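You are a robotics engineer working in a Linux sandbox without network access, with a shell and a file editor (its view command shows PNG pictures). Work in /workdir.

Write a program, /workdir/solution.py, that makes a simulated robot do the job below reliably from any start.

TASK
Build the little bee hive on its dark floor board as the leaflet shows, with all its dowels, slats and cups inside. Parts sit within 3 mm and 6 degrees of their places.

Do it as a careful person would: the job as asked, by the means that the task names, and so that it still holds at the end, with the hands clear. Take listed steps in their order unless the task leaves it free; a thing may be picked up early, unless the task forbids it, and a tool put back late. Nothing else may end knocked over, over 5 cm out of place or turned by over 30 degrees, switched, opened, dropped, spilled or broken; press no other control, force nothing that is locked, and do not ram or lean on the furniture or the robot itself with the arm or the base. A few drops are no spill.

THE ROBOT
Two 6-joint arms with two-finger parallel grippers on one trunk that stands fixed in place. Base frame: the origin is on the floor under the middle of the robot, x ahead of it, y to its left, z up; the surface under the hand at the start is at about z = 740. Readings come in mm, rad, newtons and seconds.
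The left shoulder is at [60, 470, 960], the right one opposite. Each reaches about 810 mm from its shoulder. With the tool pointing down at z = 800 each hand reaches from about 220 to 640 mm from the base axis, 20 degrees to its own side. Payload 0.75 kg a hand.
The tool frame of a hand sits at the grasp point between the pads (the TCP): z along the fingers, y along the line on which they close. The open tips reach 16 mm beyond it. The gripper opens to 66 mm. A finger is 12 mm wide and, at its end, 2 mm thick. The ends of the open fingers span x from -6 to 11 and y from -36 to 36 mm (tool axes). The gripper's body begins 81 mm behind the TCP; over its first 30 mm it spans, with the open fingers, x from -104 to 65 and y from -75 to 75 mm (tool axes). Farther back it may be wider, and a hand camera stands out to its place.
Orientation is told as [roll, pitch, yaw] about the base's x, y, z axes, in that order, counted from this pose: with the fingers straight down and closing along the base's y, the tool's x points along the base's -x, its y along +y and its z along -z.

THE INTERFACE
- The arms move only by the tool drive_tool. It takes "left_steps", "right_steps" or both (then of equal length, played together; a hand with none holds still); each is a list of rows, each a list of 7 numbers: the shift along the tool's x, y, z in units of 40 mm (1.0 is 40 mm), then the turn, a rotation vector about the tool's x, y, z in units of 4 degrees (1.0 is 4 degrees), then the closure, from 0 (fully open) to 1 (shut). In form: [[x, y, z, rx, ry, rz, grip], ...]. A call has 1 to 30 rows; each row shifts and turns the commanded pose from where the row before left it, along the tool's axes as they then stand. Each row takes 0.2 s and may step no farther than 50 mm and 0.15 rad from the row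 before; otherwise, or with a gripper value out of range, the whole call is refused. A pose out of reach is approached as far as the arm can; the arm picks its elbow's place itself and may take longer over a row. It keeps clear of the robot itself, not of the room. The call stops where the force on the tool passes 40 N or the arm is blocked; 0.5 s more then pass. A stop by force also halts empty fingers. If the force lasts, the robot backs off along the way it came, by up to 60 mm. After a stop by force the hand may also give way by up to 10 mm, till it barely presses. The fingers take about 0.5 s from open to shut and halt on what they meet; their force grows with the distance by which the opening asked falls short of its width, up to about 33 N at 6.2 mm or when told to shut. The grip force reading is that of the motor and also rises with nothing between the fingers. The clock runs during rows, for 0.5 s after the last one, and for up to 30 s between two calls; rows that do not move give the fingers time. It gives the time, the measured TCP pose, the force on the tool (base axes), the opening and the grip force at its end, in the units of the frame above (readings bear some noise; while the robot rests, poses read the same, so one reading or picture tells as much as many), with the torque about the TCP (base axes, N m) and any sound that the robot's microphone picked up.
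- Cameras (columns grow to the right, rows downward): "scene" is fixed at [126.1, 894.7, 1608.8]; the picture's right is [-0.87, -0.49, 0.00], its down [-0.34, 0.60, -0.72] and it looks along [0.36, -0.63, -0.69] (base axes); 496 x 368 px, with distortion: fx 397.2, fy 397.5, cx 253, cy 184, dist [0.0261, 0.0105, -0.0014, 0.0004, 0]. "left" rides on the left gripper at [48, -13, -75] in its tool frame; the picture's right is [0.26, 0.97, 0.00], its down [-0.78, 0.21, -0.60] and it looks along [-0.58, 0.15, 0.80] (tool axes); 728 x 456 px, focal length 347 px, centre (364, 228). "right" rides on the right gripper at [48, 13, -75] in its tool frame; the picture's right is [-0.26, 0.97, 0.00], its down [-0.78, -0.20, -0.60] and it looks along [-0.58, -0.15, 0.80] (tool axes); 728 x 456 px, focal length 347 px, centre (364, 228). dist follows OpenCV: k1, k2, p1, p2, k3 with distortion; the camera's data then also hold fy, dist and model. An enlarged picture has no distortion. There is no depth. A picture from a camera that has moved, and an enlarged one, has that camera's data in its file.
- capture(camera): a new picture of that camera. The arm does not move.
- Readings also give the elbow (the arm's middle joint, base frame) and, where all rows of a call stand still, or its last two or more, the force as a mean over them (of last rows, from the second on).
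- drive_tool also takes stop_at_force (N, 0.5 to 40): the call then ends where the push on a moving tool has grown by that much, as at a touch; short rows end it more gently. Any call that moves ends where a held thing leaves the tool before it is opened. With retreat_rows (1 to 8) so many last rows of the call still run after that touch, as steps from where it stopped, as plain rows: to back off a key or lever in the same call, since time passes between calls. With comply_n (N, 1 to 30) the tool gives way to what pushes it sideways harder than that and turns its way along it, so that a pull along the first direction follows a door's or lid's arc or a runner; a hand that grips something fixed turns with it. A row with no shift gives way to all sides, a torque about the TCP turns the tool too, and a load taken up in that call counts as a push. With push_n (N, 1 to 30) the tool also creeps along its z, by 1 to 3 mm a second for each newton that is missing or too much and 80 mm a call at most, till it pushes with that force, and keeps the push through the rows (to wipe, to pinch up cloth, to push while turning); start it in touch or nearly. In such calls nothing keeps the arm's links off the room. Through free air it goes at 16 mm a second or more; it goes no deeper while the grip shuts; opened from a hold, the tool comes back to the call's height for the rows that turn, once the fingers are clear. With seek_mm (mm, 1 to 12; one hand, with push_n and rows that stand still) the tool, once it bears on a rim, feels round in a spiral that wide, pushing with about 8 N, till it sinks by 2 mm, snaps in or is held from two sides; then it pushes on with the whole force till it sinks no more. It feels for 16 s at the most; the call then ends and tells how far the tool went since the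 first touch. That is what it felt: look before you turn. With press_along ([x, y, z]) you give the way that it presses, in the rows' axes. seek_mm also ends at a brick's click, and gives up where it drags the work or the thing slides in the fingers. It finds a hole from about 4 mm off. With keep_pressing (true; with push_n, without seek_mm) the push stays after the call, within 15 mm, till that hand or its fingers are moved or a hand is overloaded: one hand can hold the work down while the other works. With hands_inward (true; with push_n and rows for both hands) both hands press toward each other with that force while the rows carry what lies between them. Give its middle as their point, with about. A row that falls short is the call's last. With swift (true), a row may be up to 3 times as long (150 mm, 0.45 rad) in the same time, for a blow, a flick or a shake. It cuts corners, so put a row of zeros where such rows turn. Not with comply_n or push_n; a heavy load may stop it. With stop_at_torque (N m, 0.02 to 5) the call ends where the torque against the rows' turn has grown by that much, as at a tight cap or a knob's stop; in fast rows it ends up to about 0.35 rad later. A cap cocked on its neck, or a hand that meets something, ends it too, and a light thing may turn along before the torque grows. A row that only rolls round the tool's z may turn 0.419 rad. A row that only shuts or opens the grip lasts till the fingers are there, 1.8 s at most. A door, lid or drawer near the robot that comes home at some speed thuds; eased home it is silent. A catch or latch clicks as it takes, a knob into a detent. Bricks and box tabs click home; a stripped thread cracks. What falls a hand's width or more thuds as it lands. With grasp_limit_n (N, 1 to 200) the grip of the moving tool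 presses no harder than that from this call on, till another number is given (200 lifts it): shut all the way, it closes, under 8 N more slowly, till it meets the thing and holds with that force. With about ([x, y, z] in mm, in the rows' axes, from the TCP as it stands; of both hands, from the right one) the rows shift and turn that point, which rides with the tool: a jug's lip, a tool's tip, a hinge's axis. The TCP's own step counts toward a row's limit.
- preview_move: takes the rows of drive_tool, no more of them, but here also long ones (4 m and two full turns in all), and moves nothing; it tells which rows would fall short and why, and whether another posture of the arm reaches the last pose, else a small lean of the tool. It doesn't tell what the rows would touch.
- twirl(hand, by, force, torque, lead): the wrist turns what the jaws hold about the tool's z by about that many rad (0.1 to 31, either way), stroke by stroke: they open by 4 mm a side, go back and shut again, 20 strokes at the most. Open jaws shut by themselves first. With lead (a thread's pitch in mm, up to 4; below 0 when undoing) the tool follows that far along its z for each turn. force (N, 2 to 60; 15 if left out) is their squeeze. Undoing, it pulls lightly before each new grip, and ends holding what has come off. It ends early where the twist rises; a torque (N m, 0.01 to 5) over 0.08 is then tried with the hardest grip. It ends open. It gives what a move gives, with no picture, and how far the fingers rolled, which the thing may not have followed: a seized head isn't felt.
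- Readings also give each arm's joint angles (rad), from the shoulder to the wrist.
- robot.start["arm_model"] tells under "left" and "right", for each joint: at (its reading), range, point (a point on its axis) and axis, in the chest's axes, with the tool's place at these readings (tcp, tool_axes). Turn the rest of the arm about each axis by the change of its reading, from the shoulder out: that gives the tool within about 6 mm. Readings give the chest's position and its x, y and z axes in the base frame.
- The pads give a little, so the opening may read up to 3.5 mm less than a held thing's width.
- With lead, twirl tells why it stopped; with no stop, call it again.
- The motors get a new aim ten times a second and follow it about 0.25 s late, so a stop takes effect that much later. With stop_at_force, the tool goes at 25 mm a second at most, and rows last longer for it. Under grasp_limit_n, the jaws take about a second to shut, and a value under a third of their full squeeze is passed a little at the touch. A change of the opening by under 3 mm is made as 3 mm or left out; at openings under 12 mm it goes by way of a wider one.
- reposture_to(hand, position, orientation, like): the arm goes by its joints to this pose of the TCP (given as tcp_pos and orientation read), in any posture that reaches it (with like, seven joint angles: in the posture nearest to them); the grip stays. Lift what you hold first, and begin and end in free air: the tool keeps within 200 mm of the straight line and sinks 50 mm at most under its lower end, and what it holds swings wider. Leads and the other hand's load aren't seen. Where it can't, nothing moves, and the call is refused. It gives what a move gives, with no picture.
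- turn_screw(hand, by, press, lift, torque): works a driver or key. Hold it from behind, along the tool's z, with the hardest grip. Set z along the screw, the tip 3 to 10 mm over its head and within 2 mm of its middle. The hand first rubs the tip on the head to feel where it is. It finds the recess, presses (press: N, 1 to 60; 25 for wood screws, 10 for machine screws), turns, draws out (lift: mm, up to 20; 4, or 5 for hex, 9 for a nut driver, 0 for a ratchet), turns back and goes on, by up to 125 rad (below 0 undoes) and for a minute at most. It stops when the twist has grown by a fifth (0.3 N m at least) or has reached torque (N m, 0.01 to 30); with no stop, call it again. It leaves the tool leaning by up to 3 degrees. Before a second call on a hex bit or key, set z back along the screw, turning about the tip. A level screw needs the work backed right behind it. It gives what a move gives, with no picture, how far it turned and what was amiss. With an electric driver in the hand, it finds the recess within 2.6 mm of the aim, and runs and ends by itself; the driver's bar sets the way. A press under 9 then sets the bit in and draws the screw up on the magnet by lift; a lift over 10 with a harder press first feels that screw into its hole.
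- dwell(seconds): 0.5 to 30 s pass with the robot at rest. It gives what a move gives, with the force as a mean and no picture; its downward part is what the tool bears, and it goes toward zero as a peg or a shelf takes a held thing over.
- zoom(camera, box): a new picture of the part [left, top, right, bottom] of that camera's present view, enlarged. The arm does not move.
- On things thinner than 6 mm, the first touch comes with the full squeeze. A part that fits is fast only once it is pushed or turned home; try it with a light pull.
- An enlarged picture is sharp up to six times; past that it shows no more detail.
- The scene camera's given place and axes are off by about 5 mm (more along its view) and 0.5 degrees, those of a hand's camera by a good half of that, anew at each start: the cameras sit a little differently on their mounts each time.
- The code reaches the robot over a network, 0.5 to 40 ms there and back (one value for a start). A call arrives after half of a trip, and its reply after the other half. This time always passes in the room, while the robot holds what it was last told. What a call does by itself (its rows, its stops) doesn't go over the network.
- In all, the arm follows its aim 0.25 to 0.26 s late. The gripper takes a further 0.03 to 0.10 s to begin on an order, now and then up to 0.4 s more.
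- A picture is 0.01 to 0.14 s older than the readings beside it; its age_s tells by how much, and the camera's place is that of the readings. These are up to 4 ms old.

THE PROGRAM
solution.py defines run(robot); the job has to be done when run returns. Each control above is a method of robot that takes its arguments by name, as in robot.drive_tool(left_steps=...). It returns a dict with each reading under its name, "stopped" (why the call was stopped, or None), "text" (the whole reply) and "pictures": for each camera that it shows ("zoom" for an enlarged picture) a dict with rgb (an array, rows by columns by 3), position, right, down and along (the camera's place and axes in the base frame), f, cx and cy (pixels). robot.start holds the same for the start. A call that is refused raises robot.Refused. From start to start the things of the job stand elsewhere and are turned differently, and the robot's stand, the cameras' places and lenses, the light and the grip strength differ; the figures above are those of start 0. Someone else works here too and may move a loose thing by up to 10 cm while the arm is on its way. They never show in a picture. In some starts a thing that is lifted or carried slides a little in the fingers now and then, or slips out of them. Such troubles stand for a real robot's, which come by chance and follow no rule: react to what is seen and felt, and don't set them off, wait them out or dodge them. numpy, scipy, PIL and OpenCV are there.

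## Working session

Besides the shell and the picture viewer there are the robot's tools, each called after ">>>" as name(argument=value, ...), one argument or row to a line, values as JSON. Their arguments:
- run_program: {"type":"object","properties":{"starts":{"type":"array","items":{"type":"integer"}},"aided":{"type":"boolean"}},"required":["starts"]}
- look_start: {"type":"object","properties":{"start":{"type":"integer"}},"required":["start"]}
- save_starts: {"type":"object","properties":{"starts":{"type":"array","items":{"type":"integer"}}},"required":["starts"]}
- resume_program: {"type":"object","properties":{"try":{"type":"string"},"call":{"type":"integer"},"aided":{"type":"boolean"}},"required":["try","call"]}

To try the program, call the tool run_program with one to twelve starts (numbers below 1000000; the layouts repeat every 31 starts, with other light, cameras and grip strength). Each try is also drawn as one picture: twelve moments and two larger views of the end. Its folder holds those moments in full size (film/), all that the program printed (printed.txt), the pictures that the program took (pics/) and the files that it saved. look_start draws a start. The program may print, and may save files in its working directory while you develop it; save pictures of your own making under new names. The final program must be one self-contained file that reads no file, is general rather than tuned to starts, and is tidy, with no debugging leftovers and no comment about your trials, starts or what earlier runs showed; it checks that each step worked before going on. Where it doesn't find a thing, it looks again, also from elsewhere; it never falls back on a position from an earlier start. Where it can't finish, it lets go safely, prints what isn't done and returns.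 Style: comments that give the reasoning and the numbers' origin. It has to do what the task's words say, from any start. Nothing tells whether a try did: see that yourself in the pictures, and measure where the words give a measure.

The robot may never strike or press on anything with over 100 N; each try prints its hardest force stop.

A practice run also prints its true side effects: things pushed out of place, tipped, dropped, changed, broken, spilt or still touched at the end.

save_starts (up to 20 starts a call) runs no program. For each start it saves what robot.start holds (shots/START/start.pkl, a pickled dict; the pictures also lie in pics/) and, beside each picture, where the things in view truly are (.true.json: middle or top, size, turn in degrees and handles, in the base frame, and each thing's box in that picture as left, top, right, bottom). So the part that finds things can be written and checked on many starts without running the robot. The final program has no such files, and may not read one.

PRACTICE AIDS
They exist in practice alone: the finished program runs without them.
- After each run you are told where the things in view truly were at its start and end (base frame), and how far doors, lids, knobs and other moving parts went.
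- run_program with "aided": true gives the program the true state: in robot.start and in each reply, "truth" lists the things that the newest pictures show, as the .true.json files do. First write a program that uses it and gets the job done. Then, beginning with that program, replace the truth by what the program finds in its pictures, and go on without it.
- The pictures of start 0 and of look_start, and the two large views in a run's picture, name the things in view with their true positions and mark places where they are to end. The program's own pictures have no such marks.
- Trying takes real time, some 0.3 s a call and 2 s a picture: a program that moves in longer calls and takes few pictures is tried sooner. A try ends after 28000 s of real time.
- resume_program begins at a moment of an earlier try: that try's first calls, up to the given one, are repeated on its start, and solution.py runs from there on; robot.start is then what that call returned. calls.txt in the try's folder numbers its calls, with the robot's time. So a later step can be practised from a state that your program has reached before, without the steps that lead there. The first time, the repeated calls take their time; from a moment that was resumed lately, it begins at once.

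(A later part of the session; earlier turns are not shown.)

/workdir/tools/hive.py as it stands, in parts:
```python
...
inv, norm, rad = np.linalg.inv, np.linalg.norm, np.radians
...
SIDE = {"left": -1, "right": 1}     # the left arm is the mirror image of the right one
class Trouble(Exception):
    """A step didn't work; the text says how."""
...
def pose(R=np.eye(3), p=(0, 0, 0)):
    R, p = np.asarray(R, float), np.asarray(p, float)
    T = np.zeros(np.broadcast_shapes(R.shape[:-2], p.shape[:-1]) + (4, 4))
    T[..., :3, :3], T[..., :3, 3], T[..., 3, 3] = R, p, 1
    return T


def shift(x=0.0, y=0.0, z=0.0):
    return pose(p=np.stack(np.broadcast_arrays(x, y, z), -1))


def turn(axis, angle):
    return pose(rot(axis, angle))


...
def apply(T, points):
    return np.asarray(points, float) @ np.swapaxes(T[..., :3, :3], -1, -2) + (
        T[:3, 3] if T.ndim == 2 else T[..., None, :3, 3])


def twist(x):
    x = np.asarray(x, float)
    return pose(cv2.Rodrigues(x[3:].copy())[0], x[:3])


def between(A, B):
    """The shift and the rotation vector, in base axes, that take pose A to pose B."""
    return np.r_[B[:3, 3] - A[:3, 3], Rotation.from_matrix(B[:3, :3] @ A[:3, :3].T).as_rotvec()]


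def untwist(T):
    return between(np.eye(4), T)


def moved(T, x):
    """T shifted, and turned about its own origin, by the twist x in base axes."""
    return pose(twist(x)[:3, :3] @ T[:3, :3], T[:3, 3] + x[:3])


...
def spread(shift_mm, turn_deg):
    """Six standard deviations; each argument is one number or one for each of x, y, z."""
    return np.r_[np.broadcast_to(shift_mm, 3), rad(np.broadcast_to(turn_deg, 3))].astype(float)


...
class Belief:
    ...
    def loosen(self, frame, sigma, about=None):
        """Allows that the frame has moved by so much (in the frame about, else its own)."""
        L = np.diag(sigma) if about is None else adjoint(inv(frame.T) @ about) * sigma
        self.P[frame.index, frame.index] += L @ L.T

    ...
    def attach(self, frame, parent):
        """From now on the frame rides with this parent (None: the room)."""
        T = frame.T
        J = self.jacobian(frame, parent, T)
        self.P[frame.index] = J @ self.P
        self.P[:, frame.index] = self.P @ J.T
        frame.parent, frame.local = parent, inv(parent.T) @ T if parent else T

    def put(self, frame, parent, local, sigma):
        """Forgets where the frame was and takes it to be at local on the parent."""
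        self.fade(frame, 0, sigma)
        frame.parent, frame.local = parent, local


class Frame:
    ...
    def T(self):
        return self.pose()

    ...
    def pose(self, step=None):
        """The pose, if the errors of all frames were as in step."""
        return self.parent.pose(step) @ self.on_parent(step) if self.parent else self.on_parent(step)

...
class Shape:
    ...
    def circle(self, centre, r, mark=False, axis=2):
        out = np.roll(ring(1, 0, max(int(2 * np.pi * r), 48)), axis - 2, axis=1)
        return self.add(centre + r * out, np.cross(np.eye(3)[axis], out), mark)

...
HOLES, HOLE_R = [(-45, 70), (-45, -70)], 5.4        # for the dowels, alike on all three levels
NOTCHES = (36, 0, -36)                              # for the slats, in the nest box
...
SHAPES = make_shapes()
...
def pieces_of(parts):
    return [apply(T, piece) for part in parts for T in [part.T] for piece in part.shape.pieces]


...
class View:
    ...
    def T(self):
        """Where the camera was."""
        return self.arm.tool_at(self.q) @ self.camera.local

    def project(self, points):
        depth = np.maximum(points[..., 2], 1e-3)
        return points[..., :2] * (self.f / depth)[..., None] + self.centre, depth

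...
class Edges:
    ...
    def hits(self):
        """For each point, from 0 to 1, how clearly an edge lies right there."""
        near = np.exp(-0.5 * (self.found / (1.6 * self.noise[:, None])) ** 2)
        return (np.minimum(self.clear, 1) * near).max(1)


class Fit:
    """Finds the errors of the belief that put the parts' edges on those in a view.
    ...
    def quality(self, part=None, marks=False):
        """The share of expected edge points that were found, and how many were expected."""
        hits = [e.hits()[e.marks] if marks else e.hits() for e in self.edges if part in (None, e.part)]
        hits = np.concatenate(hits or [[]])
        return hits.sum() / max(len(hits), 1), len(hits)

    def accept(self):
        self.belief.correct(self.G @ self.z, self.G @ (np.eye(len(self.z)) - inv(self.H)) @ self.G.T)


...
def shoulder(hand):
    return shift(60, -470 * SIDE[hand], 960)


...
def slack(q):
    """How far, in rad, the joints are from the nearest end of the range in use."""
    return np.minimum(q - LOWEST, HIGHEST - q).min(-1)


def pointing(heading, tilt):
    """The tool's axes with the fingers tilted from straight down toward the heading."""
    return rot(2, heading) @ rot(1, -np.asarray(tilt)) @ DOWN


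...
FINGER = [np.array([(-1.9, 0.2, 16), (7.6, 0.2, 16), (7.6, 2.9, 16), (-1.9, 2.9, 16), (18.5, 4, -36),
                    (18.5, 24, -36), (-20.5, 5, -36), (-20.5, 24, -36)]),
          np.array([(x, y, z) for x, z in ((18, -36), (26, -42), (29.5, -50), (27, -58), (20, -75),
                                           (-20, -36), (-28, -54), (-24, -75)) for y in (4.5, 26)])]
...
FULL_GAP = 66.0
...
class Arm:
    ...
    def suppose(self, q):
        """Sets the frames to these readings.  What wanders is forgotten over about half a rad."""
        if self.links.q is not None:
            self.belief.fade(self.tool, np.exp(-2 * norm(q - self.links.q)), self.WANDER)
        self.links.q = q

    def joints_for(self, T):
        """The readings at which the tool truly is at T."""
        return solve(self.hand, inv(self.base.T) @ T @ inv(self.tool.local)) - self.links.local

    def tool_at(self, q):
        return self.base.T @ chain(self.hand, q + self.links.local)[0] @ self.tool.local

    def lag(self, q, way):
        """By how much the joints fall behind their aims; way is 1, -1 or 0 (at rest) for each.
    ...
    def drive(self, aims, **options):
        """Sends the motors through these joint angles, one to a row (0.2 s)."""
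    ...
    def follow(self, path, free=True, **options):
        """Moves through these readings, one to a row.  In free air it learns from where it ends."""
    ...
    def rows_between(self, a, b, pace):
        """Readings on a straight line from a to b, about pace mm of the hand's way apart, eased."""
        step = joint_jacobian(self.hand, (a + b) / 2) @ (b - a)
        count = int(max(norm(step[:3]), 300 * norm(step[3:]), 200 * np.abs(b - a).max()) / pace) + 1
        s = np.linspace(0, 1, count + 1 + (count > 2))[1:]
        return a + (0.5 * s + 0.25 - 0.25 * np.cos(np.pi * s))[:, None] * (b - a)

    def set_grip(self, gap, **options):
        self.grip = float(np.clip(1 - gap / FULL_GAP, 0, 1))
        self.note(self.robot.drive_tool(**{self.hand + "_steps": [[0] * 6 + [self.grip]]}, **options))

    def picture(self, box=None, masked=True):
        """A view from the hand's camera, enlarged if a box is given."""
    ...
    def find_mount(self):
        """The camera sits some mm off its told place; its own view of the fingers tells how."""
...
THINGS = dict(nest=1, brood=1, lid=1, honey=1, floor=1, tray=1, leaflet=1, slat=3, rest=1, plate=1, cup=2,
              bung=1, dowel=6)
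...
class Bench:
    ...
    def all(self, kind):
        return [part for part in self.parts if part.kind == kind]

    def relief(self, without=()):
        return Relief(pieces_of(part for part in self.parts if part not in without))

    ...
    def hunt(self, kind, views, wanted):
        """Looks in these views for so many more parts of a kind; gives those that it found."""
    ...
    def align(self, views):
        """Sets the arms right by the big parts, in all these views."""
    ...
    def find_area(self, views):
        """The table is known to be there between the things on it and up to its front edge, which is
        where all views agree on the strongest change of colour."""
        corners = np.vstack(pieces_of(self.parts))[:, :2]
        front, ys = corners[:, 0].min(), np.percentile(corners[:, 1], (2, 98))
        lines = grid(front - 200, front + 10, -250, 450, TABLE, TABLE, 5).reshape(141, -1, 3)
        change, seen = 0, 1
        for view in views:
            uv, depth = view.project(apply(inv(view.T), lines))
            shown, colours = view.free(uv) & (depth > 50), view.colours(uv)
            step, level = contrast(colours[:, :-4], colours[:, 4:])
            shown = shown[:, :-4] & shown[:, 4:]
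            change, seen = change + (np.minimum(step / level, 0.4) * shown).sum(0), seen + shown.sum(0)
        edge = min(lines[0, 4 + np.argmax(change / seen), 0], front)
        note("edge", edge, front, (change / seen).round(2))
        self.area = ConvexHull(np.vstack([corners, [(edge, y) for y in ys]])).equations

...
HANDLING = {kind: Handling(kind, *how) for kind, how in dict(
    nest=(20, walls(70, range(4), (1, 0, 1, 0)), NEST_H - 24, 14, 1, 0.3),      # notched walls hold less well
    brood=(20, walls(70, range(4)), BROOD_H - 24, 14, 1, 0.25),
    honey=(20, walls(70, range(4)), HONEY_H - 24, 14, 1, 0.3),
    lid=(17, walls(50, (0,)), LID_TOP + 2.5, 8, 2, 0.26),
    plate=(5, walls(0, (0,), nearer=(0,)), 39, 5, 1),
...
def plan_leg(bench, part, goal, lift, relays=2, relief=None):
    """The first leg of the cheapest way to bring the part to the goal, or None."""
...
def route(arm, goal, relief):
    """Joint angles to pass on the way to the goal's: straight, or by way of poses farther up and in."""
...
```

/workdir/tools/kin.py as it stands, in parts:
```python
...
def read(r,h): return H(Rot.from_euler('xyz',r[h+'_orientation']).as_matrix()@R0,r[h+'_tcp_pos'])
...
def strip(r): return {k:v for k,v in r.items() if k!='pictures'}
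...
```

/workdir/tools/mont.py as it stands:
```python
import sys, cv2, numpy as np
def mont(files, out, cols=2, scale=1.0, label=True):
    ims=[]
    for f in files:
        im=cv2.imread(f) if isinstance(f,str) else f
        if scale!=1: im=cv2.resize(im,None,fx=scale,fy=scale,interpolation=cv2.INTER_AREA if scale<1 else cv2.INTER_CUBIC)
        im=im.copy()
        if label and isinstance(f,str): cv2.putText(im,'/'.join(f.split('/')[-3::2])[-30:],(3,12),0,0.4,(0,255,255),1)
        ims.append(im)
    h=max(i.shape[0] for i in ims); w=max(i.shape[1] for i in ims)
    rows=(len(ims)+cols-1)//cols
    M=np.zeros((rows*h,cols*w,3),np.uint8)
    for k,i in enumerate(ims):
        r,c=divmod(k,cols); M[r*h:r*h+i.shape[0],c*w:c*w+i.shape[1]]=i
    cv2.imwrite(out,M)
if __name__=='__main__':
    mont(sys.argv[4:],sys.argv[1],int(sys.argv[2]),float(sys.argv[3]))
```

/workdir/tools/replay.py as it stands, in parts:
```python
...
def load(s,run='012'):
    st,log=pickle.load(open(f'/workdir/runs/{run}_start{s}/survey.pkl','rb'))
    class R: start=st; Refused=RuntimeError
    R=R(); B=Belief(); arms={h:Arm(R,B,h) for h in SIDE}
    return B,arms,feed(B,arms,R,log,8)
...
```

```bash
cd /workdir; python3 - <<'E'
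s=open('src/g_bench.py').read()
s=s.replace('''        edge = min(lines[0, 4 + np.argmax(change / seen), 0], front)
        note("edge", edge, front, (change / seen).round(2))
''','''        edge = min(lines[0, 1:-3, 0][change / seen > 0.7 * max(change / seen)].max(), front)
        note("edge", edge, front)
''').replace('''where all views agree on the strongest change of colour."""''','''the nearest line along which all views show a strong change of colour."""''')
open('src/g_bench.py','w').write(s)
s=open('src/f_arm.py').read()
s=s.replace('''    def set_grip(self, gap, **options):
        self.grip = float(np.clip(1 - gap / FULL_GAP, 0, 1))
''','''    def go(self, T, pace=30, **options):
        """Moves the tool on a straight line to T."""
        start = self.tool_at(self.q)
        step = between(start, T)
        count = int(max(norm(step[:3]), 300 * norm(step[3:])) / pace) + 1
        path = self.joints_for(np.array([moved(start, step * k / count) for k in range(1, count + 1)]))
        if slack(path).min() < -0.08 or np.abs(path[0] - self.q).max() > 1:
            raise Trouble("the %s arm can't reach there" % self.hand)
        return self.follow(path, **options)

    def polar(self, inward, radius, z, tilt):
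        """A tool pose by its angle from straight ahead (degrees, toward the other arm) and its tilt."""
        heading = rad(inward) * SIDE[self.hand]
        return pose(pointing(heading, rad(tilt)), apply(shoulder(self.hand) @ turn(2, heading), (radius, 0, z - 960)))

    def ask_gap(self, gap):
        self.grip = float(np.clip(1 - gap / FULL_GAP, 0, 1))

    def set_grip(self, gap, **options):
        self.ask_gap(gap)
''')
open('src/f_arm.py','w').write(s)
E
cat > src/i_skills.py <<'E'

# ---------------------------------------------------------------------------------------------
# Skills: look, travel, pick up and set down
# ---------------------------------------------------------------------------------------------

PARKED = (-50, 240, 1080, 0)


class Worker(Bench):
    def travel(self, arm, T):
        goal = arm.joints_for(T)
        if slack(goal) < -0.01:
            raise Trouble("the %s arm can't reach there" % arm.hand)
        path = [arm.q]
        for q in route(arm, goal, self.relief([arm.held])):
            if np.abs(q - path[-1]).max() > 1e-6:
                path += list(arm.rows_between(path[-1], q, 30 if arm.held else 42))
        if arm.follow(path[1:] or path):
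            raise Trouble("the %s arm met something on its way" % arm.hand)
        note("travel", arm.hand, len(path), deg6(between(T, arm.tool.T)))

    def take_turn(self, arm):
        """Only one arm works at a time; the other waits beside the table."""
        for other in self.arms.values():
            if other is not arm and norm(other.tool.T[:3, 3] - other.polar(*PARKED)[:3, 3]) > 80:
                self.travel(other, other.polar(*PARKED))

    def survey(self):
        views = {hand: [] for hand in SIDE}
        for arm in self.arms.values():
            self.travel(arm, arm.polar(-22, 240, 1070, -22))
            arm.find_mount()
        for hand, arm in self.arms.items():
            for k, inward in enumerate((58, 32, 5, -22)):
                for radius, tilt in ((240, -22), (370, -8), (505, 5))[::(-1) ** k]:
                    self.travel(arm, arm.polar(inward, radius + 30 * (k == 0), 1070, tilt + 8 * (k == 0)))
                    views[hand].append(arm.picture())
            self.travel(arm, arm.polar(*PARKED))
        for hand, arm in self.arms.items():
            for kind in ("nest", "brood", "honey", "lid")[::-SIDE[hand]]:
                if not arm.aligned and not self.all(kind):
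                    self.hunt(kind, views[hand], 1)
                    self.align(views[hand])
        views = sum(views.values(), [])
        for kind, count in THINGS.items():
            if count > len(self.all(kind)):
                self.hunt(kind, views, count - len(self.all(kind)))
            if kind == "floor":
                self.align(views)
        self.find_area(views)
        for arm in self.arms.values():
            arm.suppose(arm.q)
        for part in self.parts:
            self.belief.loosen(part, spread([0.7, 0.7, 0], [0, 0, 0.3]))

    def in_view(self, view):
        back, shown = inv(view.T), []
        for part in self.parts:
            uv, depth = view.project(apply(back @ part.T, part.shape.points[::7]))
            if (((uv > 0) & (uv < view.size)).all(1) & (depth > 20) & (depth < 450)).any():
                shown.append(part)
        return shown

    def look(self, arm, box=None, tag=""):
        """Corrects the belief by a new picture.  Gives, for each part that should show, the share of
        its edges that were found and their number.  Parts that don't fit have no say."""
        view = arm.picture(box)
        shown = self.in_view(view)
        parts, seen = [p for p in shown if p.kind != "leaflet"], {}
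        while parts:
            fit = Fit(view, parts, shown)
            seen.update({part: fit.quality(part) for part in parts})
            good = [part for part in parts if seen[part][0] > 0.45 and seen[part][1] > 5]
            if len(good) == len(parts):
                fit.accept()
                break
            parts = good
        picture_note(tag, view, fit if parts else None, seen)
        return view, seen

    def pick(self, part, leg):
        arm, how = leg.arm, HANDLING[part.kind]
        self.take_turn(arm)
        arm.ask_gap(how.opening)
        top = np.vstack(pieces_of([part]))[:, 2].max()
        clear = top + 8 - apply(part.T @ leg.grasp, FINGER[0])[:, 2].min()
        self.travel(arm, shift(z=clear + 15) @ part.T @ leg.grasp @ shift(z=-30))
        self.look(arm, tag="hover")
        arm.go(shift(z=clear) @ part.T @ leg.grasp)
        self.look(arm, tag="near")
        note(" near", deg6(between(shift(z=clear) @ part.T @ leg.grasp, arm.tool.T)))
        arm.go(part.T @ leg.grasp, 15)
        note(" down", deg6(between(part.T @ leg.grasp, arm.tool.T)))
        self.look(arm, tag="down")
        off = between(part.T @ leg.grasp, arm.tool.T)
        note(" down", deg6(off))
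        if norm(off[:2]) > 1.5 or abs(off[2]) > 2:
            arm.go(shift(z=10) @ part.T @ leg.grasp, 15)
            arm.go(moved(part.T @ leg.grasp, -0.5 * off), 15)
            note(" again", deg6(between(part.T @ leg.grasp, arm.tool.T)))
        off = untwist(inv(arm.tool.T) @ part.T @ leg.grasp)
        arm.set_grip(0, grasp_limit_n=how.squeeze)
        note(" gap", arm.gap, deg6(between(part.T @ leg.grasp, arm.tool.T)))
        self.belief.put(part, arm.tool, twist(off * [1, 0, 1, 0, 1, 0]) @ inv(leg.grasp), spread(0, 0))
        self.belief.loosen(part, spread([0.8, 0.6, 1.0], 2), arm.tool.T @ shift(z=8))
        arm.held, arm.load = part, how.kg
        before = part.local
        arm.go(shift(z=30) @ arm.tool.T, 12)
        self.look(arm, tag="lifted")
        note(" lifted", arm.gap, deg6(untwist(part.local @ inv(before))), "part", deg6(untwist(part.T)), "F", arm.force)

    def miss(self, part, end):
        """How far the held part is from above its end: its shift, and the most that any corner is off sideways."""
        corners = part.shape.cloud[part.shape.cloud[:, 2] < 10]
        return between(end, part.T), norm((apply(part.T, corners) - apply(end, corners))[:, :2], axis=1).max()

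    def place(self, part, arm, parent, local, rim):
        def end():
            return parent.T @ local if parent else local

        def tool(z):
            return shift(z=z) @ end() @ inv(part.local)

        def report(tag):
            off, side = self.miss(part, end())
            note(" " + tag, deg6(off), "side %.1f" % side, "F", arm.force, "gap", arm.gap)
            return off

        self.travel(arm, tool(rim + 18))
        report("over")
        self.belief.loosen(part, spread(0.4, 0.7), arm.tool.T)
        before = part.local
        self.look(arm, tag="over")
        note(" slid", deg6(untwist(part.local @ inv(before))))
        report("over")
        fix = np.zeros(6)
        for attempt in range(3):
            q = arm.joints_for(moved(tool(rim + 3), fix))
            down = q - arm.joints_for(moved(tool(rim + 13), fix))
            way = np.where(np.abs(down) > rad(0.15), np.sign(down), 1)
            back = q - way * np.maximum(np.abs(down), rad([0.7, 0, 0.7, 1, 1, 1]))
            arm.follow([back, back, q])
            if attempt == 0:
                report("rim")
                self.look(arm, tag="rim")
            off = report("rim")
            if norm(off[:2]) < 0.5 and abs(off[5]) < rad(0.4):
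                break
            fix -= 0.6 * off * [1, 1, 0, 0, 0, 1]
        depth = rim + 3
        arm.follow(arm.joints_for(np.array([moved(tool(z), fix) for z in np.linspace(depth, -3, int(depth / 4) + 2)[1:]])), free=False)
        off = report("in")
        if off[2] > 2 and parent:
            for r in (1.5, 2.5, 3.5):
                z = off[2] - 4
                path = [shift(r * np.cos(a), r * np.sin(a)) @ moved(tool(z), fix) for a in np.arange(12) * np.pi / 4] + [moved(tool(z), fix)]
                arm.drive([q - arm.lag(q, way.astype(int) * [0, 1, 1, 0, 0, 0]) for q in arm.joints_for(np.array(path))])
                now = report("stir %.1f" % r)
                if now[2] < off[2] - 2:
                    arm.follow(arm.joints_for(np.array([moved(tool(z), fix) for z in np.linspace(now[2], -3, 4)[1:]])), free=False)
                    report("in")
                    break
        self.belief.loosen(part, spread(0.7, 1), arm.tool.T)
        self.look(arm, tag="in")
        report("in")
        self.belief.attach(part, parent)
        arm.held = None
        arm.set_grip(HANDLING[part.kind].opening)
        note(" opened", deg6(between(tool(0), arm.tool.T)) if False else "")
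        top = np.vstack(pieces_of([part]))[:, 2].max()
        arm.go(shift(z=top + 15 - apply(arm.tool.T, FINGER[0])[:, 2].min()) @ arm.tool.T, 15)
        self.belief.loosen(part, spread([1, 1, 2], 1.5))
        self.look(arm, tag="after")
        report("after")
E
cat > tools/build.py <<'E'
import glob,sys
src=''.join(open(f).read() for f in sorted(glob.glob('/workdir/src/[a-z]_*.py')))
open('/workdir/tools/hive.py','w').write(src+open('/workdir/tools/notes.py').read())
E
cat > tools/notes.py <<'E'

LOG=None; PICS=None; CALLS=[0,0.]
np.set_printoptions(precision=1,suppress=True,linewidth=190,floatmode='fixed')
def deg6(x): return np.r_[x[:3],np.degrees(x[3:])]
def note(*a):
    if LOG: print('%d'%CALLS[0],*a,file=LOG,flush=True)
def picture_note(tag,view,fit,seen):
    note('  see',tag,' '.join('%s%.0f/%d'%(p.kind[:2],100*q,n) for p,(q,n) in seen.items() if n>5))
    if PICS:
        im=view.rgb[:,:,::-1].copy()
        for e in fit.edges if fit else ():
            for (u,v),h in zip(e.uv,e.hits()): cv2.circle(im,(int(u*16),int(v*16)),14,(0,255,0) if h>.4 else (255,0,255),-1,cv2.LINE_AA,4)
        cv2.putText(im,'%d %s'%(CALLS[0],tag),(4,450),0,.6,(0,255,255),2); cv2.imwrite('%s/%04d.jpg'%(PICS,CALLS[0]),im,[cv2.IMWRITE_JPEG_QUALITY,88])
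E
cat >> tools/dev.py <<'E'
np.set_printoptions(precision=1,suppress=True,linewidth=190,floatmode='fixed')
class Count:
    """counts calls; logs stops and sounds"""
    def __init__(s,robot): s.r=robot; s.start=robot.start; s.Refused=robot.Refused
    def __getattr__(s,n):
        if n.startswith('__'): raise AttributeError(n)
        def f(**k):
            r=getattr(s.r,n)(**k); hv.CALLS[0]+=1; hv.CALLS[1]=r.get('clock',0)
            extra=[l for l in r['text'].split('\n') if l.strip() and l.split(':')[0] not in s.start and not l.startswith(('left_','right_','chest','clock'))]
            if n not in('capture','zoom') and (r['stopped'] or any('sound' in l or 'hear' in l or 'thud' in l for l in extra) or n!='drive_tool' or 'push_n' in k): note('   REPLY',r['stopped'],' | '.join(extra)[:400])
            return r
        return f
def setup(robot):
    hv.LOG=open('log.txt','w'); os.makedirs('see',exist_ok=True); os.makedirs('ck',exist_ok=True); hv.PICS='see'; return Count(robot)
def bind(w,R):
    w.robot=R
    for a in w.arms.values(): a.robot=R
def checkpoint(w,tag=''):
    R=w.robot; bind(w,None); pickle.dump((w,hv.CALLS),open('ck/%04d.pkl'%hv.CALLS[0],'wb')); bind(w,R); note('CHECKPOINT',tag,'t=%.0f'%hv.CALLS[1])
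def resume(R,path):
    w,c=pickle.load(open(path,'rb')); hv.CALLS[:]=c; bind(w,R)
    for p in w.parts: p.shape=SHAPES[p.kind]
    return w
E
python3 tools/build.py
cat > solution.py <<'E'
import sys; sys.path.insert(0,'/workdir/tools')
from dev import *
STEPS=[('dowel',(*HOLES[1],15),15),('dowel',(*HOLES[0],15),15),('nest',(0,0,30),15),('plate',(-83,0,53),7)]+[('slat',(0,y,82),8) for y in NOTCHES]
def run(robot):
    R=setup(robot); w=Worker(R); w.survey(); checkpoint(w,'survey')
    F=w.all('floor')[0]
    for kind,at,rim in STEPS:
        loose=[p for p in w.all(kind) if not p.built]; goal=F.T@shift(*at)
        legs=[(plan_leg(w,p,goal,rim+20,0),p) for p in loose]; legs=[x for x in legs if x[0]]
        p=min(legs,key=lambda x:x[0].cost)[1] if legs else loose[0]
        for n in range(3):
            leg=plan_leg(w,p,F.T@shift(*at),rim+20)
            note('LEG',kind,leg.arm.hand,leg.final,'tilt %.0f'%np.degrees(np.arccos(-leg.grasp[2,2])),p.T[:2,3],leg.end[:3,3])
            local=inv(F.T)@leg.end if leg.final else leg.end
            w.pick(p,leg); checkpoint(w,'picked')
            w.place(p,leg.arm,F if leg.final else None,local,rim if leg.final else 0)
            if leg.final: break
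        p.built=True; checkpoint(w,kind)
E
```

```text
(no output)
```

>>> run_program(
  starts=[1],
)

```text
start 1: the program ran to its end; ended at 377 s after 284 calls; force stops 0; side effects: none; picture: runs/014_start1/film.png
truly, at the start (base frame, mm): nest box middle [526.0, 340.0, 770.0], turned -5.0 degrees; brood box middle [468.0, 590.0, 765.0], turned 87.0 degrees; honey box middle [600.0, -99.0, 762.0], turned -87.0 degrees; hive lid middle [648.0, -305.0, 759.0], turned -77.0 degrees; hive dowel middle [361.0, 204.0, 755.0], turned -99.0 degrees; hive dowel middle [532.0, 473.0, 755.0], turned -110.0 degrees; hive dowel middle [294.0, 185.0, 755.0], turned -33.0 degrees; hive dowel middle [345.0, 501.0, 755.0], turned -19.0 degrees; hive dowel middle [345.0, 441.0, 755.0], turned 40.0 degrees; hive dowel middle [290.0, 97.0, 755.0], turned 30.0 degrees; entrance plate middle [281.0, 359.0, 765.0], turned 62.0 degrees; bamboo slat middle [386.0, -58.0, 756.0], turned -97.0 degrees; bamboo slat middle [381.0, -99.0, 756.0], turned -97.0 degrees; bamboo slat middle [376.0, -140.0, 756.0], turned -97.0 degrees; feeder cup middle [439.0, -286.0, 753.0], turned 139.0 degrees; feeder cup middle [272.0, -158.0, 753.0], turned -18.0 degrees
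truly, at the end (base frame, mm): nest box middle [496.0, 119.0, 800.0], turned -90.0 degrees; brood box middle [468.0, 590.0, 765.0], turned 87.0 degrees; honey box middle [600.0, -99.0, 762.0], turned -87.0 degrees; hive lid middle [648.0, -305.0, 759.0], turned -77.0 degrees; hive dowel middle [532.0, 473.0, 755.0], turned -110.0 degrees; hive dowel middle [345.0, 501.0, 755.0], turned -19.0 degrees; hive dowel middle [345.0, 441.0, 755.0], turned 40.0 degrees; hive dowel middle [290.0, 97.0, 755.0], turned 30.0 degrees; entrance plate middle [411.0, 120.0, 799.0], turned -90.0 degrees; bamboo slat middle [498.0, 154.0, 834.0], turned -91.0 degrees; bamboo slat middle [502.0, 120.0, 825.0], turned -90.0 degrees; bamboo slat middle [501.0, 83.0, 830.0], turned -90.0 degrees; vent bung middle [289.0, 416.0, 754.0], turned -46.0 degrees; hive floor middle [493.0, 120.0, 755.0], turned -90.0 degrees; slat rest middle [381.0, -99.0, 746.0], turned -97.0 degrees; dowel block middle [365.0, 325.0, 749.0], turned -90.0 degrees
```

```bash
cd /workdir; cat runs/014_start1/printed.txt | tail; grep -A200 'CHECKPOINT survey' runs/014_start1/log.txt | cut -c1-170 | head -130
```

```text
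68 CHECKPOINT survey t=61
68 LEG dowel left True tilt 10 [354.7 197.2] [444.9  41.2 755.0]
70 travel left 30 [ 3.0 -3.2  4.0 -0.6 -0.5  0.5]
71   see hover fl100/76 tr88/95 sl91/7 sl93/34 re90/24 do82/64 do89/46
73   see near fl97/84 tr78/130 do82/93 do84/83
73  near [ 1.5 -2.3  4.9 -0.1  0.1  0.0]
74  down [ 1.2 -2.4  2.3 -0.1 -0.0  0.1]
75   see down fl94/96 tr83/129 do89/111 do89/94
75  down [ 1.0 -2.6  1.8 -0.2 -0.0  0.1]
77  again [-0.3 -1.1 -0.4 -0.3 -0.2 -0.3]
78  gap 8.6 [-0.9 -1.3 -1.2 -0.4 -0.1 -0.5]
80   see lifted fl98/79 tr80/128 do89/66
80  lifted 8.6 [-0.3 -0.1 -0.9  0.3  0.8 -0.1] part [358.4 196.1 773.4  -1.9  -0.0 164.8] F [ 0.0 -0.3 -2.4]
80 CHECKPOINT picked t=0
81 travel left 27 [ 1.9 -1.4  2.5 -0.1 -0.7 -0.0]
81  over [ 2.3 -1.5 35.5 -0.1 -0.7 -0.0] side 2.7 F [0.0 0.6 1.6] gap 8.6
82   see over ho89/22 fl97/111 sl87/41 sl82/111 re82/64 do84/66
82  slid [ 0.3 -0.1 -0.4 -0.0 -0.1 -0.0]
82  over [ 2.5 -1.0 37.5 -0.2 -0.8 -0.1] side 2.7 F [0.0 0.6 1.6] gap 8.6
83  rim [ 3.3 -0.1 19.2  0.1 -0.5 -0.0] side 3.3 F [ 0.9 -0.5  1.5] gap 8.6
84   see rim ho94/25 fl94/93 sl61/6 sl85/60 re82/54 do86/66
84  rim [ 3.2  0.3 18.8  0.2 -0.5 -0.1] side 3.1 F [ 0.9 -0.5  1.5] gap 8.6
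85  rim [-0.7  1.9 18.8 -0.1  0.0  0.1] side 2.0 F [ 0.2 -0.4  1.1] gap 8.6
86  rim [ 2.0 -0.3 20.4 -0.1 -0.2  0.2] side 2.0 F [ 0.8 -0.6  1.1] gap 8.6
87  in [-0.2  0.1  2.1  0.1 -0.3  0.0] side 0.2 F [-1.8  2.0  6.6] gap 8.6
88  stir 1.5 [-0.0  0.0  2.0  0.1 -0.4 -0.1] side 0.1 F [-0.4  1.0  7.9] gap 8.6
89  stir 2.5 [ 0.1 -0.0  2.0 -0.0 -0.5 -0.3] side 0.1 F [-0.4  0.9  6.7] gap 8.6
90  stir 3.5 [ 0.1 -0.0  2.0 -0.0 -0.7 -0.4] side 0.1 F [-2.0  1.9  4.7] gap 8.6
91   see in ho95/26 fl91/62 sl90/24 re71/22 do86/36
91  in [ 0.0  0.3  2.5  0.1 -0.9 -0.4] side 0.4 F [-2.0  1.9  4.7] gap 8.6
92  opened 
94   see after li86/10 ho91/182 fl94/103 sl93/9 sl84/89 re83/50 do66/71
94  after [ 0.3  0.3  3.4 -0.4 -1.5 -0.5] side 0.4 F [-0.2 -1.0 -2.0] gap 24.5
94 CHECKPOINT dowel t=0
94 LEG dowel left True tilt 10 [286.3 180.3] [447.8 181.7 754.9]
95 travel left 13 [ 2.6  2.9  0.3  0.3 -0.7 -0.1]
96   see hover ne91/208 br89/9 fl92/77 tr95/117 pl95/72 do64/67
98   see near ne85/116 fl99/25 tr94/141 pl50/12 do70/96
98  near [-3.7  2.5  2.6  0.6 -0.5 -1.0]
99  down [-2.6  0.8 -1.1  0.3 -0.1 -0.2]
100   see down ne89/43 tr93/153 do76/114
100  down [-3.1  1.1 -2.0  0.3 -0.1 -0.2]
102  again [ 1.4 -0.6  0.6 -0.1 -0.0 -0.1]
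103  gap 8.6 [ 1.9 -0.7  0.5 -0.0 -0.1  0.1]
105   see lifted ne94/17 fl94/52 tr90/23 pl82/28 do86/67
105  lifted 8.6 [-0.6 -0.0 -1.3  0.5  1.0 -0.2] part [ 288.1  177.6  771.4   -1.3   -1.0 -120.2] F [-0.1  0.5 -1.5]
105 CHECKPOINT picked t=0
106 travel left 11 [ 0.9 -1.1  1.7 -0.3 -0.2 -0.5]
106  over [ 1.0 -1.3 34.7 -0.3 -0.2 -0.5] side 1.7 F [ 1.5 -0.1  1.2] gap 8.6
107   see over ne87/239 fl99/86 do78/67
107  slid [ 0.2 -0.1 -0.5 -0.1 -0.1 -0.0]
107  over [ 1.0 -1.3 35.7 -0.2 -0.4 -0.5] side 1.6 F [ 1.5 -0.1  1.2] gap 8.6
108  rim [ 1.7  0.5 18.8 -0.1  0.3 -0.2] side 1.8 F [ 0.5 -0.8  1.1] gap 8.6
109   see rim ne85/157 fl96/81 do89/67
109  rim [ 2.1  0.7 19.4 -0.2  0.2 -0.1] side 2.3 F [ 0.5 -0.8  1.1] gap 8.6
110  rim [-1.6  0.0 19.0 -0.2  0.2  0.4] side 1.6 F [ 0.2 -0.1  1.6] gap 8.6
111  rim [-0.6  0.2 19.7 -0.0 -0.0 -0.2] side 0.6 F [ 0.1 -0.6  1.4] gap 8.6
112  in [ 0.5 -0.8  2.5 -0.3 -0.4 -0.3] side 1.0 F [-3.4  2.1  9.2] gap 8.6
113  stir 1.5 [ 1.0 -0.7  2.2 -0.0 -0.2 -0.2] side 1.3 F [-1.6  2.7  9.8] gap 8.6
114  stir 2.5 [ 1.2 -0.8  2.2 -0.2 -0.3 -0.1] side 1.4 F [-1.5  2.5 10.5] gap 8.6
115  stir 3.5 [ 1.1 -0.7  2.1 -0.2 -0.2 -0.3] side 1.3 F [-4.0  2.7  8.6] gap 8.6
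116   see in ne88/84 fl96/69 tr87/6 do86/36
116  in [ 0.4 -0.9  2.2  0.0 -0.3 -0.3] side 1.0 F [-4.0  2.7  8.6] gap 8.6
117  opened 
119   see after ne87/172 fl96/89 do64/72
119  after [ 0.2 -0.7  3.4 -0.5 -0.9 -0.3] side 0.8 F [-0.6  0.4 -2.2] gap 23.6
119 CHECKPOINT dowel t=0
119 LEG nest left True tilt 10 [522.5 335.9] [491.6 110.8 770.0]
120 travel left 14 [-1.4 -1.7  0.6 -0.2  0.2 -0.4]
121   see hover ne94/209 br97/200 tr94/311 pl87/166 bu89/59 do94/9
123   see near ne90/198 br98/203 tr94/317 pl97/43 bu85/76
123  near [-0.7 -1.0  2.4 -0.1  0.1 -0.2]
124  down [ 0.4 -1.0 -0.4 -0.2 -0.0  0.1]
125   see down ne95/231 br98/124 tr96/245 bu81/34
125  down [ 0.2 -0.6 -0.5 -0.2 -0.0  0.1]
126  gap 19.8 [ 0.0 -0.4 -1.0 -0.1  0.0  0.3]
128   see lifted ne95/174 br97/90 tr88/290 pl97/41 bu81/70
128  lifted 19.8 [-0.1  0.1 -1.7  0.2  0.0  0.1] part [519.8 334.3 767.0  -0.3   0.4  84.2] F [ 0.3 -0.4 -5.8]
128 CHECKPOINT picked t=0
129 travel left 21 [ 1.9  1.4 -1.2  0.3 -0.1  0.4]
129  over [ 2.5  1.7 31.4  0.3 -0.1  0.4] side 3.8 F [-0.5  0.0 -2.0] gap 19.8
130   see over ne88/175
130  slid [-0.0 -0.1  0.1 -0.2 -0.1  0.1]
130  over [ 2.5  1.8 31.1  0.5 -0.2  0.3] side 3.6 F [-0.5  0.0 -2.0] gap 19.8
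131  rim [ 0.2  0.2 16.4 -0.0  0.1 -0.1] side 0.5 F [-0.8  1.8 -2.4] gap 19.8
132   see rim ne86/175
132  rim [ 0.2  0.2 16.4 -0.0  0.1 -0.1] side 0.5 F [-0.8  1.8 -2.4] gap 19.8
133  in [ 1.7 -0.2  0.0 -0.1 -0.1  0.0] side 1.7 F [-0.4  1.1  1.8] gap 19.8
134   see in ne88/174
134  in [ 1.7 -0.2  0.1 -0.1 -0.3 -0.0] side 1.8 F [-0.4  1.1  1.8] gap 19.8
135  opened 
137   see after ne87/196 fl96/42
137  after [ 0.9 -0.5  1.3 -0.1 -0.4 -0.1] side 1.4 F [ 0.8 -0.6 -2.1] gap 33.6
137 CHECKPOINT nest t=0
137 LEG plate left True tilt 28 [270.1 358.3] [408.6 112.7 793.0]
138 travel left 12 [ 0.7  0.4  1.7  0.2 -0.4 -0.1]
139   see hover br93/44 tr96/212 pl87/145 bu86/53 do87/49 do91/24 do73/17
141   see near br89/41 tr95/257 pl19/213 bu83/58 do79/41
141  near [-2.0  2.1  2.7  0.6 -0.3  0.2]
142  down [-0.2  0.7 -0.6  0.3  0.1 -0.4]
143   see down br85/48 tr96/215 pl87/264 bu83/41 do80/64
143  down [-0.5  1.5 -0.8  0.4  0.1 -0.5]
145  again [ 0.7 -1.6  0.1 -0.4 -0.1  0.2]
146  gap 4.0 [ 0.6 -1.4 -0.5 -0.4 -0.2  0.5]
148   see lifted tr94/271 pl85/184 bu86/16 do68/17
148  lifted 4.0 [-0.5 -0.5 -2.1 -1.2 -0.7  0.4] part [271.6 357.5 770.0   1.2  -1.3 151.4] F [-0.8 -0.4 -2.7]
148 CHECKPOINT picked t=0
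150 travel left 41 [ 1.2 -0.8  1.8 -0.0 -0.0  0.6]
150  over [ 1.3 -0.8 26.8 -0.0 -0.0  0.6] side 1.8 F [-2.9  2.0  0.0] gap 4.0
151   see over ne85/344 ho77/7 fl98/32 sl88/21 sl89/44 re88/29 pl88/190 cu85/6
151  slid [ 0.4 -0.1 -0.7  0.1 -0.4 -0.4]
151  over [ 0.4 -0.9 27.6 -0.4  0.3  0.8] side 1.1 F [-2.9  2.0  0.0] gap 4.0
152  rim [ 1.6 -0.3 10.8 -0.0 -0.1  0.0] side 1.6 F [ 1.0 -0.5  1.9] gap 4.0
153   see rim ne85/273 fl98/31 sl84/32 re89/26 pl87/191
153  rim [ 1.9 -0.1 11.2 -0.2 -0.1  0.2] side 2.0 F [ 1.0 -0.5  1.9] gap 4.0
154  rim [ 0.4  0.8 11.5 -0.2 -0.1  0.3] side 1.0 F [ 0.4 -0.1  0.6] gap 4.0
155  rim [ 0.6  0.0 11.9 -0.2 -0.1 -0.2] side 0.7 F [ 1.1 -0.4  1.2] gap 4.0
156  in [ 1.6 -0.1  1.3 -0.2 -0.3  0.2] side 1.7 F [-1.2  3.2  8.0] gap 4.0
157   see in ne85/258 fl99/29 sl93/20 re90/24 pl84/183
157  in [ 1.5 -0.1  1.7 -0.2 -0.1  0.3] side 1.6 F [-1.2  3.2  8.0] gap 4.0
158  opened 
160   see after ne87/337 ho93/10 fl98/31 sl95/19 sl92/24 sl89/36 re76/41 pl59/195
160  after [ 2.1  0.6 -1.5 -1.0 -1.9  0.3] side 2.2 F [ 0.6  0.0 -2.3] gap 18.8
160 CHECKPOINT plate t=0
160 LEG slat left True tilt 28 [374.0 -66.1] [492.4 146.9 822.0]
161 travel left 17 [ 4.6 -1.1  4.1  0.3 -0.3  0.1]
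162   see hover ne41/75 ho53/127 fl23/114 sl36/75 sl34/78 sl67/94 re20/105
164   see near ne95/26 ho88/122 fl79/94 sl86/97 sl84/78 sl83/132 re77/103
164  near [ 3.6 -3.7  4.1 -0.0 -0.4  0.0]
165  down [ 3.5 -4.0  4.9 -0.7 -0.4 -0.1]
```

```bash
cd /workdir && ls -la . src tools runs | head -100 && wc -l src/*.py tools/*.py solution.py
```

```text
.:
total 44
drwxr-xr-x 10 agent agent 4096 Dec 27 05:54 .
drwxr-xr-x 22 root  root  4096 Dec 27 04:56 ..
drwxr-xr-x  3 agent agent 4096 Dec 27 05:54 old
drwxr-xr-x  2 agent agent 4096 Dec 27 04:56 pics
drwxr-xr-x 40 agent agent 4096 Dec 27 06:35 runs
drwxr-xr-x 22 agent agent 4096 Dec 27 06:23 shots
-rw-r--r--  1 agent agent 1064 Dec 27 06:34 solution.py
drwxr-xr-x  2 agent agent 4096 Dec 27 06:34 src
drwxr-xr-x  3 agent agent 4096 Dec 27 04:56 start0
drwxr-xr-x  3 agent agent 4096 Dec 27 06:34 tools
drwxr-xr-x  2 agent agent 4096 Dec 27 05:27 view

runs:
total 160
drwxr-xr-x 40 agent agent 4096 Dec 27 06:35 .
drwxr-xr-x 10 agent agent 4096 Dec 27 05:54 ..
drwxr-xr-x  3 agent agent 4096 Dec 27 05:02 002_start1
drwxr-xr-x  4 agent agent 4096 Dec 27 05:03 003_start0
drwxr-xr-x  4 agent agent 4096 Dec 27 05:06 004_start0
drwxr-xr-x  4 agent agent 4096 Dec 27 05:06 004_start1
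drwxr-xr-x  4 agent agent 4096 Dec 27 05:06 004_start2
drwxr-xr-x  4 agent agent 4096 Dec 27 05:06 004_start3
drwxr-xr-x  4 agent agent 4096 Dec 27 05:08 005_start0
drwxr-xr-x  4 agent agent 4096 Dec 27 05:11 006_start0
drwxr-xr-x  4 agent agent 4096 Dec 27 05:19 007_start0
drwxr-xr-x  4 agent agent 4096 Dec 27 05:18 007_start1
drwxr-xr-x  4 agent agent 4096 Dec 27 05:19 007_start3
drwxr-xr-x  4 agent agent 4096 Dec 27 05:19 007_start5
drwxr-xr-x  4 agent agent 4096 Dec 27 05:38 008_start0
drwxr-xr-x  4 agent agent 4096 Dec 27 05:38 008_start1
drwxr-xr-x  4 agent agent 4096 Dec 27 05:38 008_start2
drwxr-xr-x  4 agent agent 4096 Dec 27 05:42 009_start0
drwxr-xr-x  4 agent agent 4096 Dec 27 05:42 009_start1
drwxr-xr-x  4 agent agent 4096 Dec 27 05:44 010_start0
drwxr-xr-x  4 agent agent 4096 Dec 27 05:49 011_start0
drwxr-xr-x  4 agent agent 4096 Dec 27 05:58 012_start0
drwxr-xr-x  4 agent agent 4096 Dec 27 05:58 012_start1
drwxr-xr-x  4 agent agent 4096 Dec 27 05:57 012_start10
drwxr-xr-x  4 agent agent 4096 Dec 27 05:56 012_start15
drwxr-xr-x  4 agent agent 4096 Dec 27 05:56 012_start4
drwxr-xr-x  4 agent agent 4096 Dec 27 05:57 012_start6
drwxr-xr-x  4 agent agent 4096 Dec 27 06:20 013_start0
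drwxr-xr-x  4 agent agent 4096 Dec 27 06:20 013_start1
drwxr-xr-x  4 agent agent 4096 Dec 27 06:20 013_start10
drwxr-xr-x  4 agent agent 4096 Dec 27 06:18 013_start11
drwxr-xr-x  4 agent agent 4096 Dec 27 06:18 013_start13
drwxr-xr-x  4 agent agent 4096 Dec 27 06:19 013_start14
drwxr-xr-x  4 agent agent 4096 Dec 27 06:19 013_start2
drwxr-xr-x  4 agent agent 4096 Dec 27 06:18 013_start3
drwxr-xr-x  4 agent agent 4096 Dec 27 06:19 013_start5
drwxr-xr-x  4 agent agent 4096 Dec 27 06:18 013_start7
drwxr-xr-x  4 agent agent 4096 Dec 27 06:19 013_start8
drwxr-xr-x  4 agent agent 4096 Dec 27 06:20 013_start9
drwxr-xr-x  6 agent agent 4096 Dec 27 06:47 014_start1

src:
total 100
drwxr-xr-x  2 agent agent  4096 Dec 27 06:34 .
drwxr-xr-x 10 agent agent  4096 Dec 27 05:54 ..
-rw-r--r--  1 agent agent  3403 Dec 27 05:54 a_base.py
-rw-r--r--  1 agent agent  3980 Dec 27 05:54 b_belief.py
-rw-r--r--  1 agent agent 12692 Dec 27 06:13 c_shapes.py
-rw-r--r--  1 agent agent 11220 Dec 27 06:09 d_vision.py
-rw-r--r--  1 agent agent  4698 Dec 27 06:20 e_hunt.py
-rw-r--r--  1 agent agent 12455 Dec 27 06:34 f_arm.py
-rw-r--r--  1 agent agent  6144 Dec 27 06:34 g_bench.py
-rw-r--r--  1 agent agent 10182 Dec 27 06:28 h_plan.py
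-rw-r--r--  1 agent agent  8357 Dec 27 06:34 i_skills.py

tools:
total 152
drwxr-xr-x  3 agent agent  4096 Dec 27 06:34 .
drwxr-xr-x 10 agent agent  4096 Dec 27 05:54 ..
drwxr-xr-x  2 agent agent  4096 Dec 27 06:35 __pycache__
-rw-r--r--  1 agent agent  1056 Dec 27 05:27 armfit.py
-rw-r--r--  1 agent agent   183 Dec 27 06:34 build.py
-rw-r--r--  1 agent agent   876 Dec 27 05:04 cam.py
-rw-r--r--  1 agent agent   485 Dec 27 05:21 dbg.py
-rw-r--r--  1 agent agent  3363 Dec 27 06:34 dev.py
-rw-r--r--  1 agent agent 73886 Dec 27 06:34 hive.py
-rw-r--r--  1 agent agent  1883 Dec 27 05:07 kin.py
-rw-r--r--  1 agent agent  1399 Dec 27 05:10 meas.py
-rw-r--r--  1 agent agent   816 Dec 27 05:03 mont.py
-rw-r--r--  1 agent agent   755 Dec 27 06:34 notes.py
-rw-r--r--  1 agent agent  1522 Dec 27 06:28 plan_test.py
-rw-r--r--  1 agent agent  1047 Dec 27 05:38 plot.py
-rw-r--r--  1 agent agent  2188 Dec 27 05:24 pshapes.py
-rw-r--r--  1 agent agent  1673 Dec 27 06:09 replay.py
-rw-r--r--  1 agent agent  1422 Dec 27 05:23 shapefit.py
-rw-r--r--  1 agent agent  1583 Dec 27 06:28 survey_test.py
-rw-r--r--  1 agent agent  3481 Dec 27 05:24 tourfit.py
   105 src/a_base.py
   101 src/b_belief.py
   236 src/c_shapes.py
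   218 src/d_vision.py
    87 src/e_hunt.py
   251 src/f_arm.py
   114 src/g_bench.py
   188 src/h_plan.py
   174 src/i_skills.py
    15 tools/armfit.py
     3 tools/build.py
    18 tools/cam.py
    10 tools/dbg.py
    64 tools/dev.py
  1487 tools/hive.py
    30 tools/kin.py
    21 tools/meas.py
    17 tools/mont.py
    13 tools/notes.py
    23 tools/plan_test.py
    15 tools/plot.py
    40 tools/pshapes.py
    32 tools/replay.py
    20 tools/shapefit.py
    23 tools/survey_test.py
    62 tools/tourfit.py
    18 solution.py
  3385 total
```

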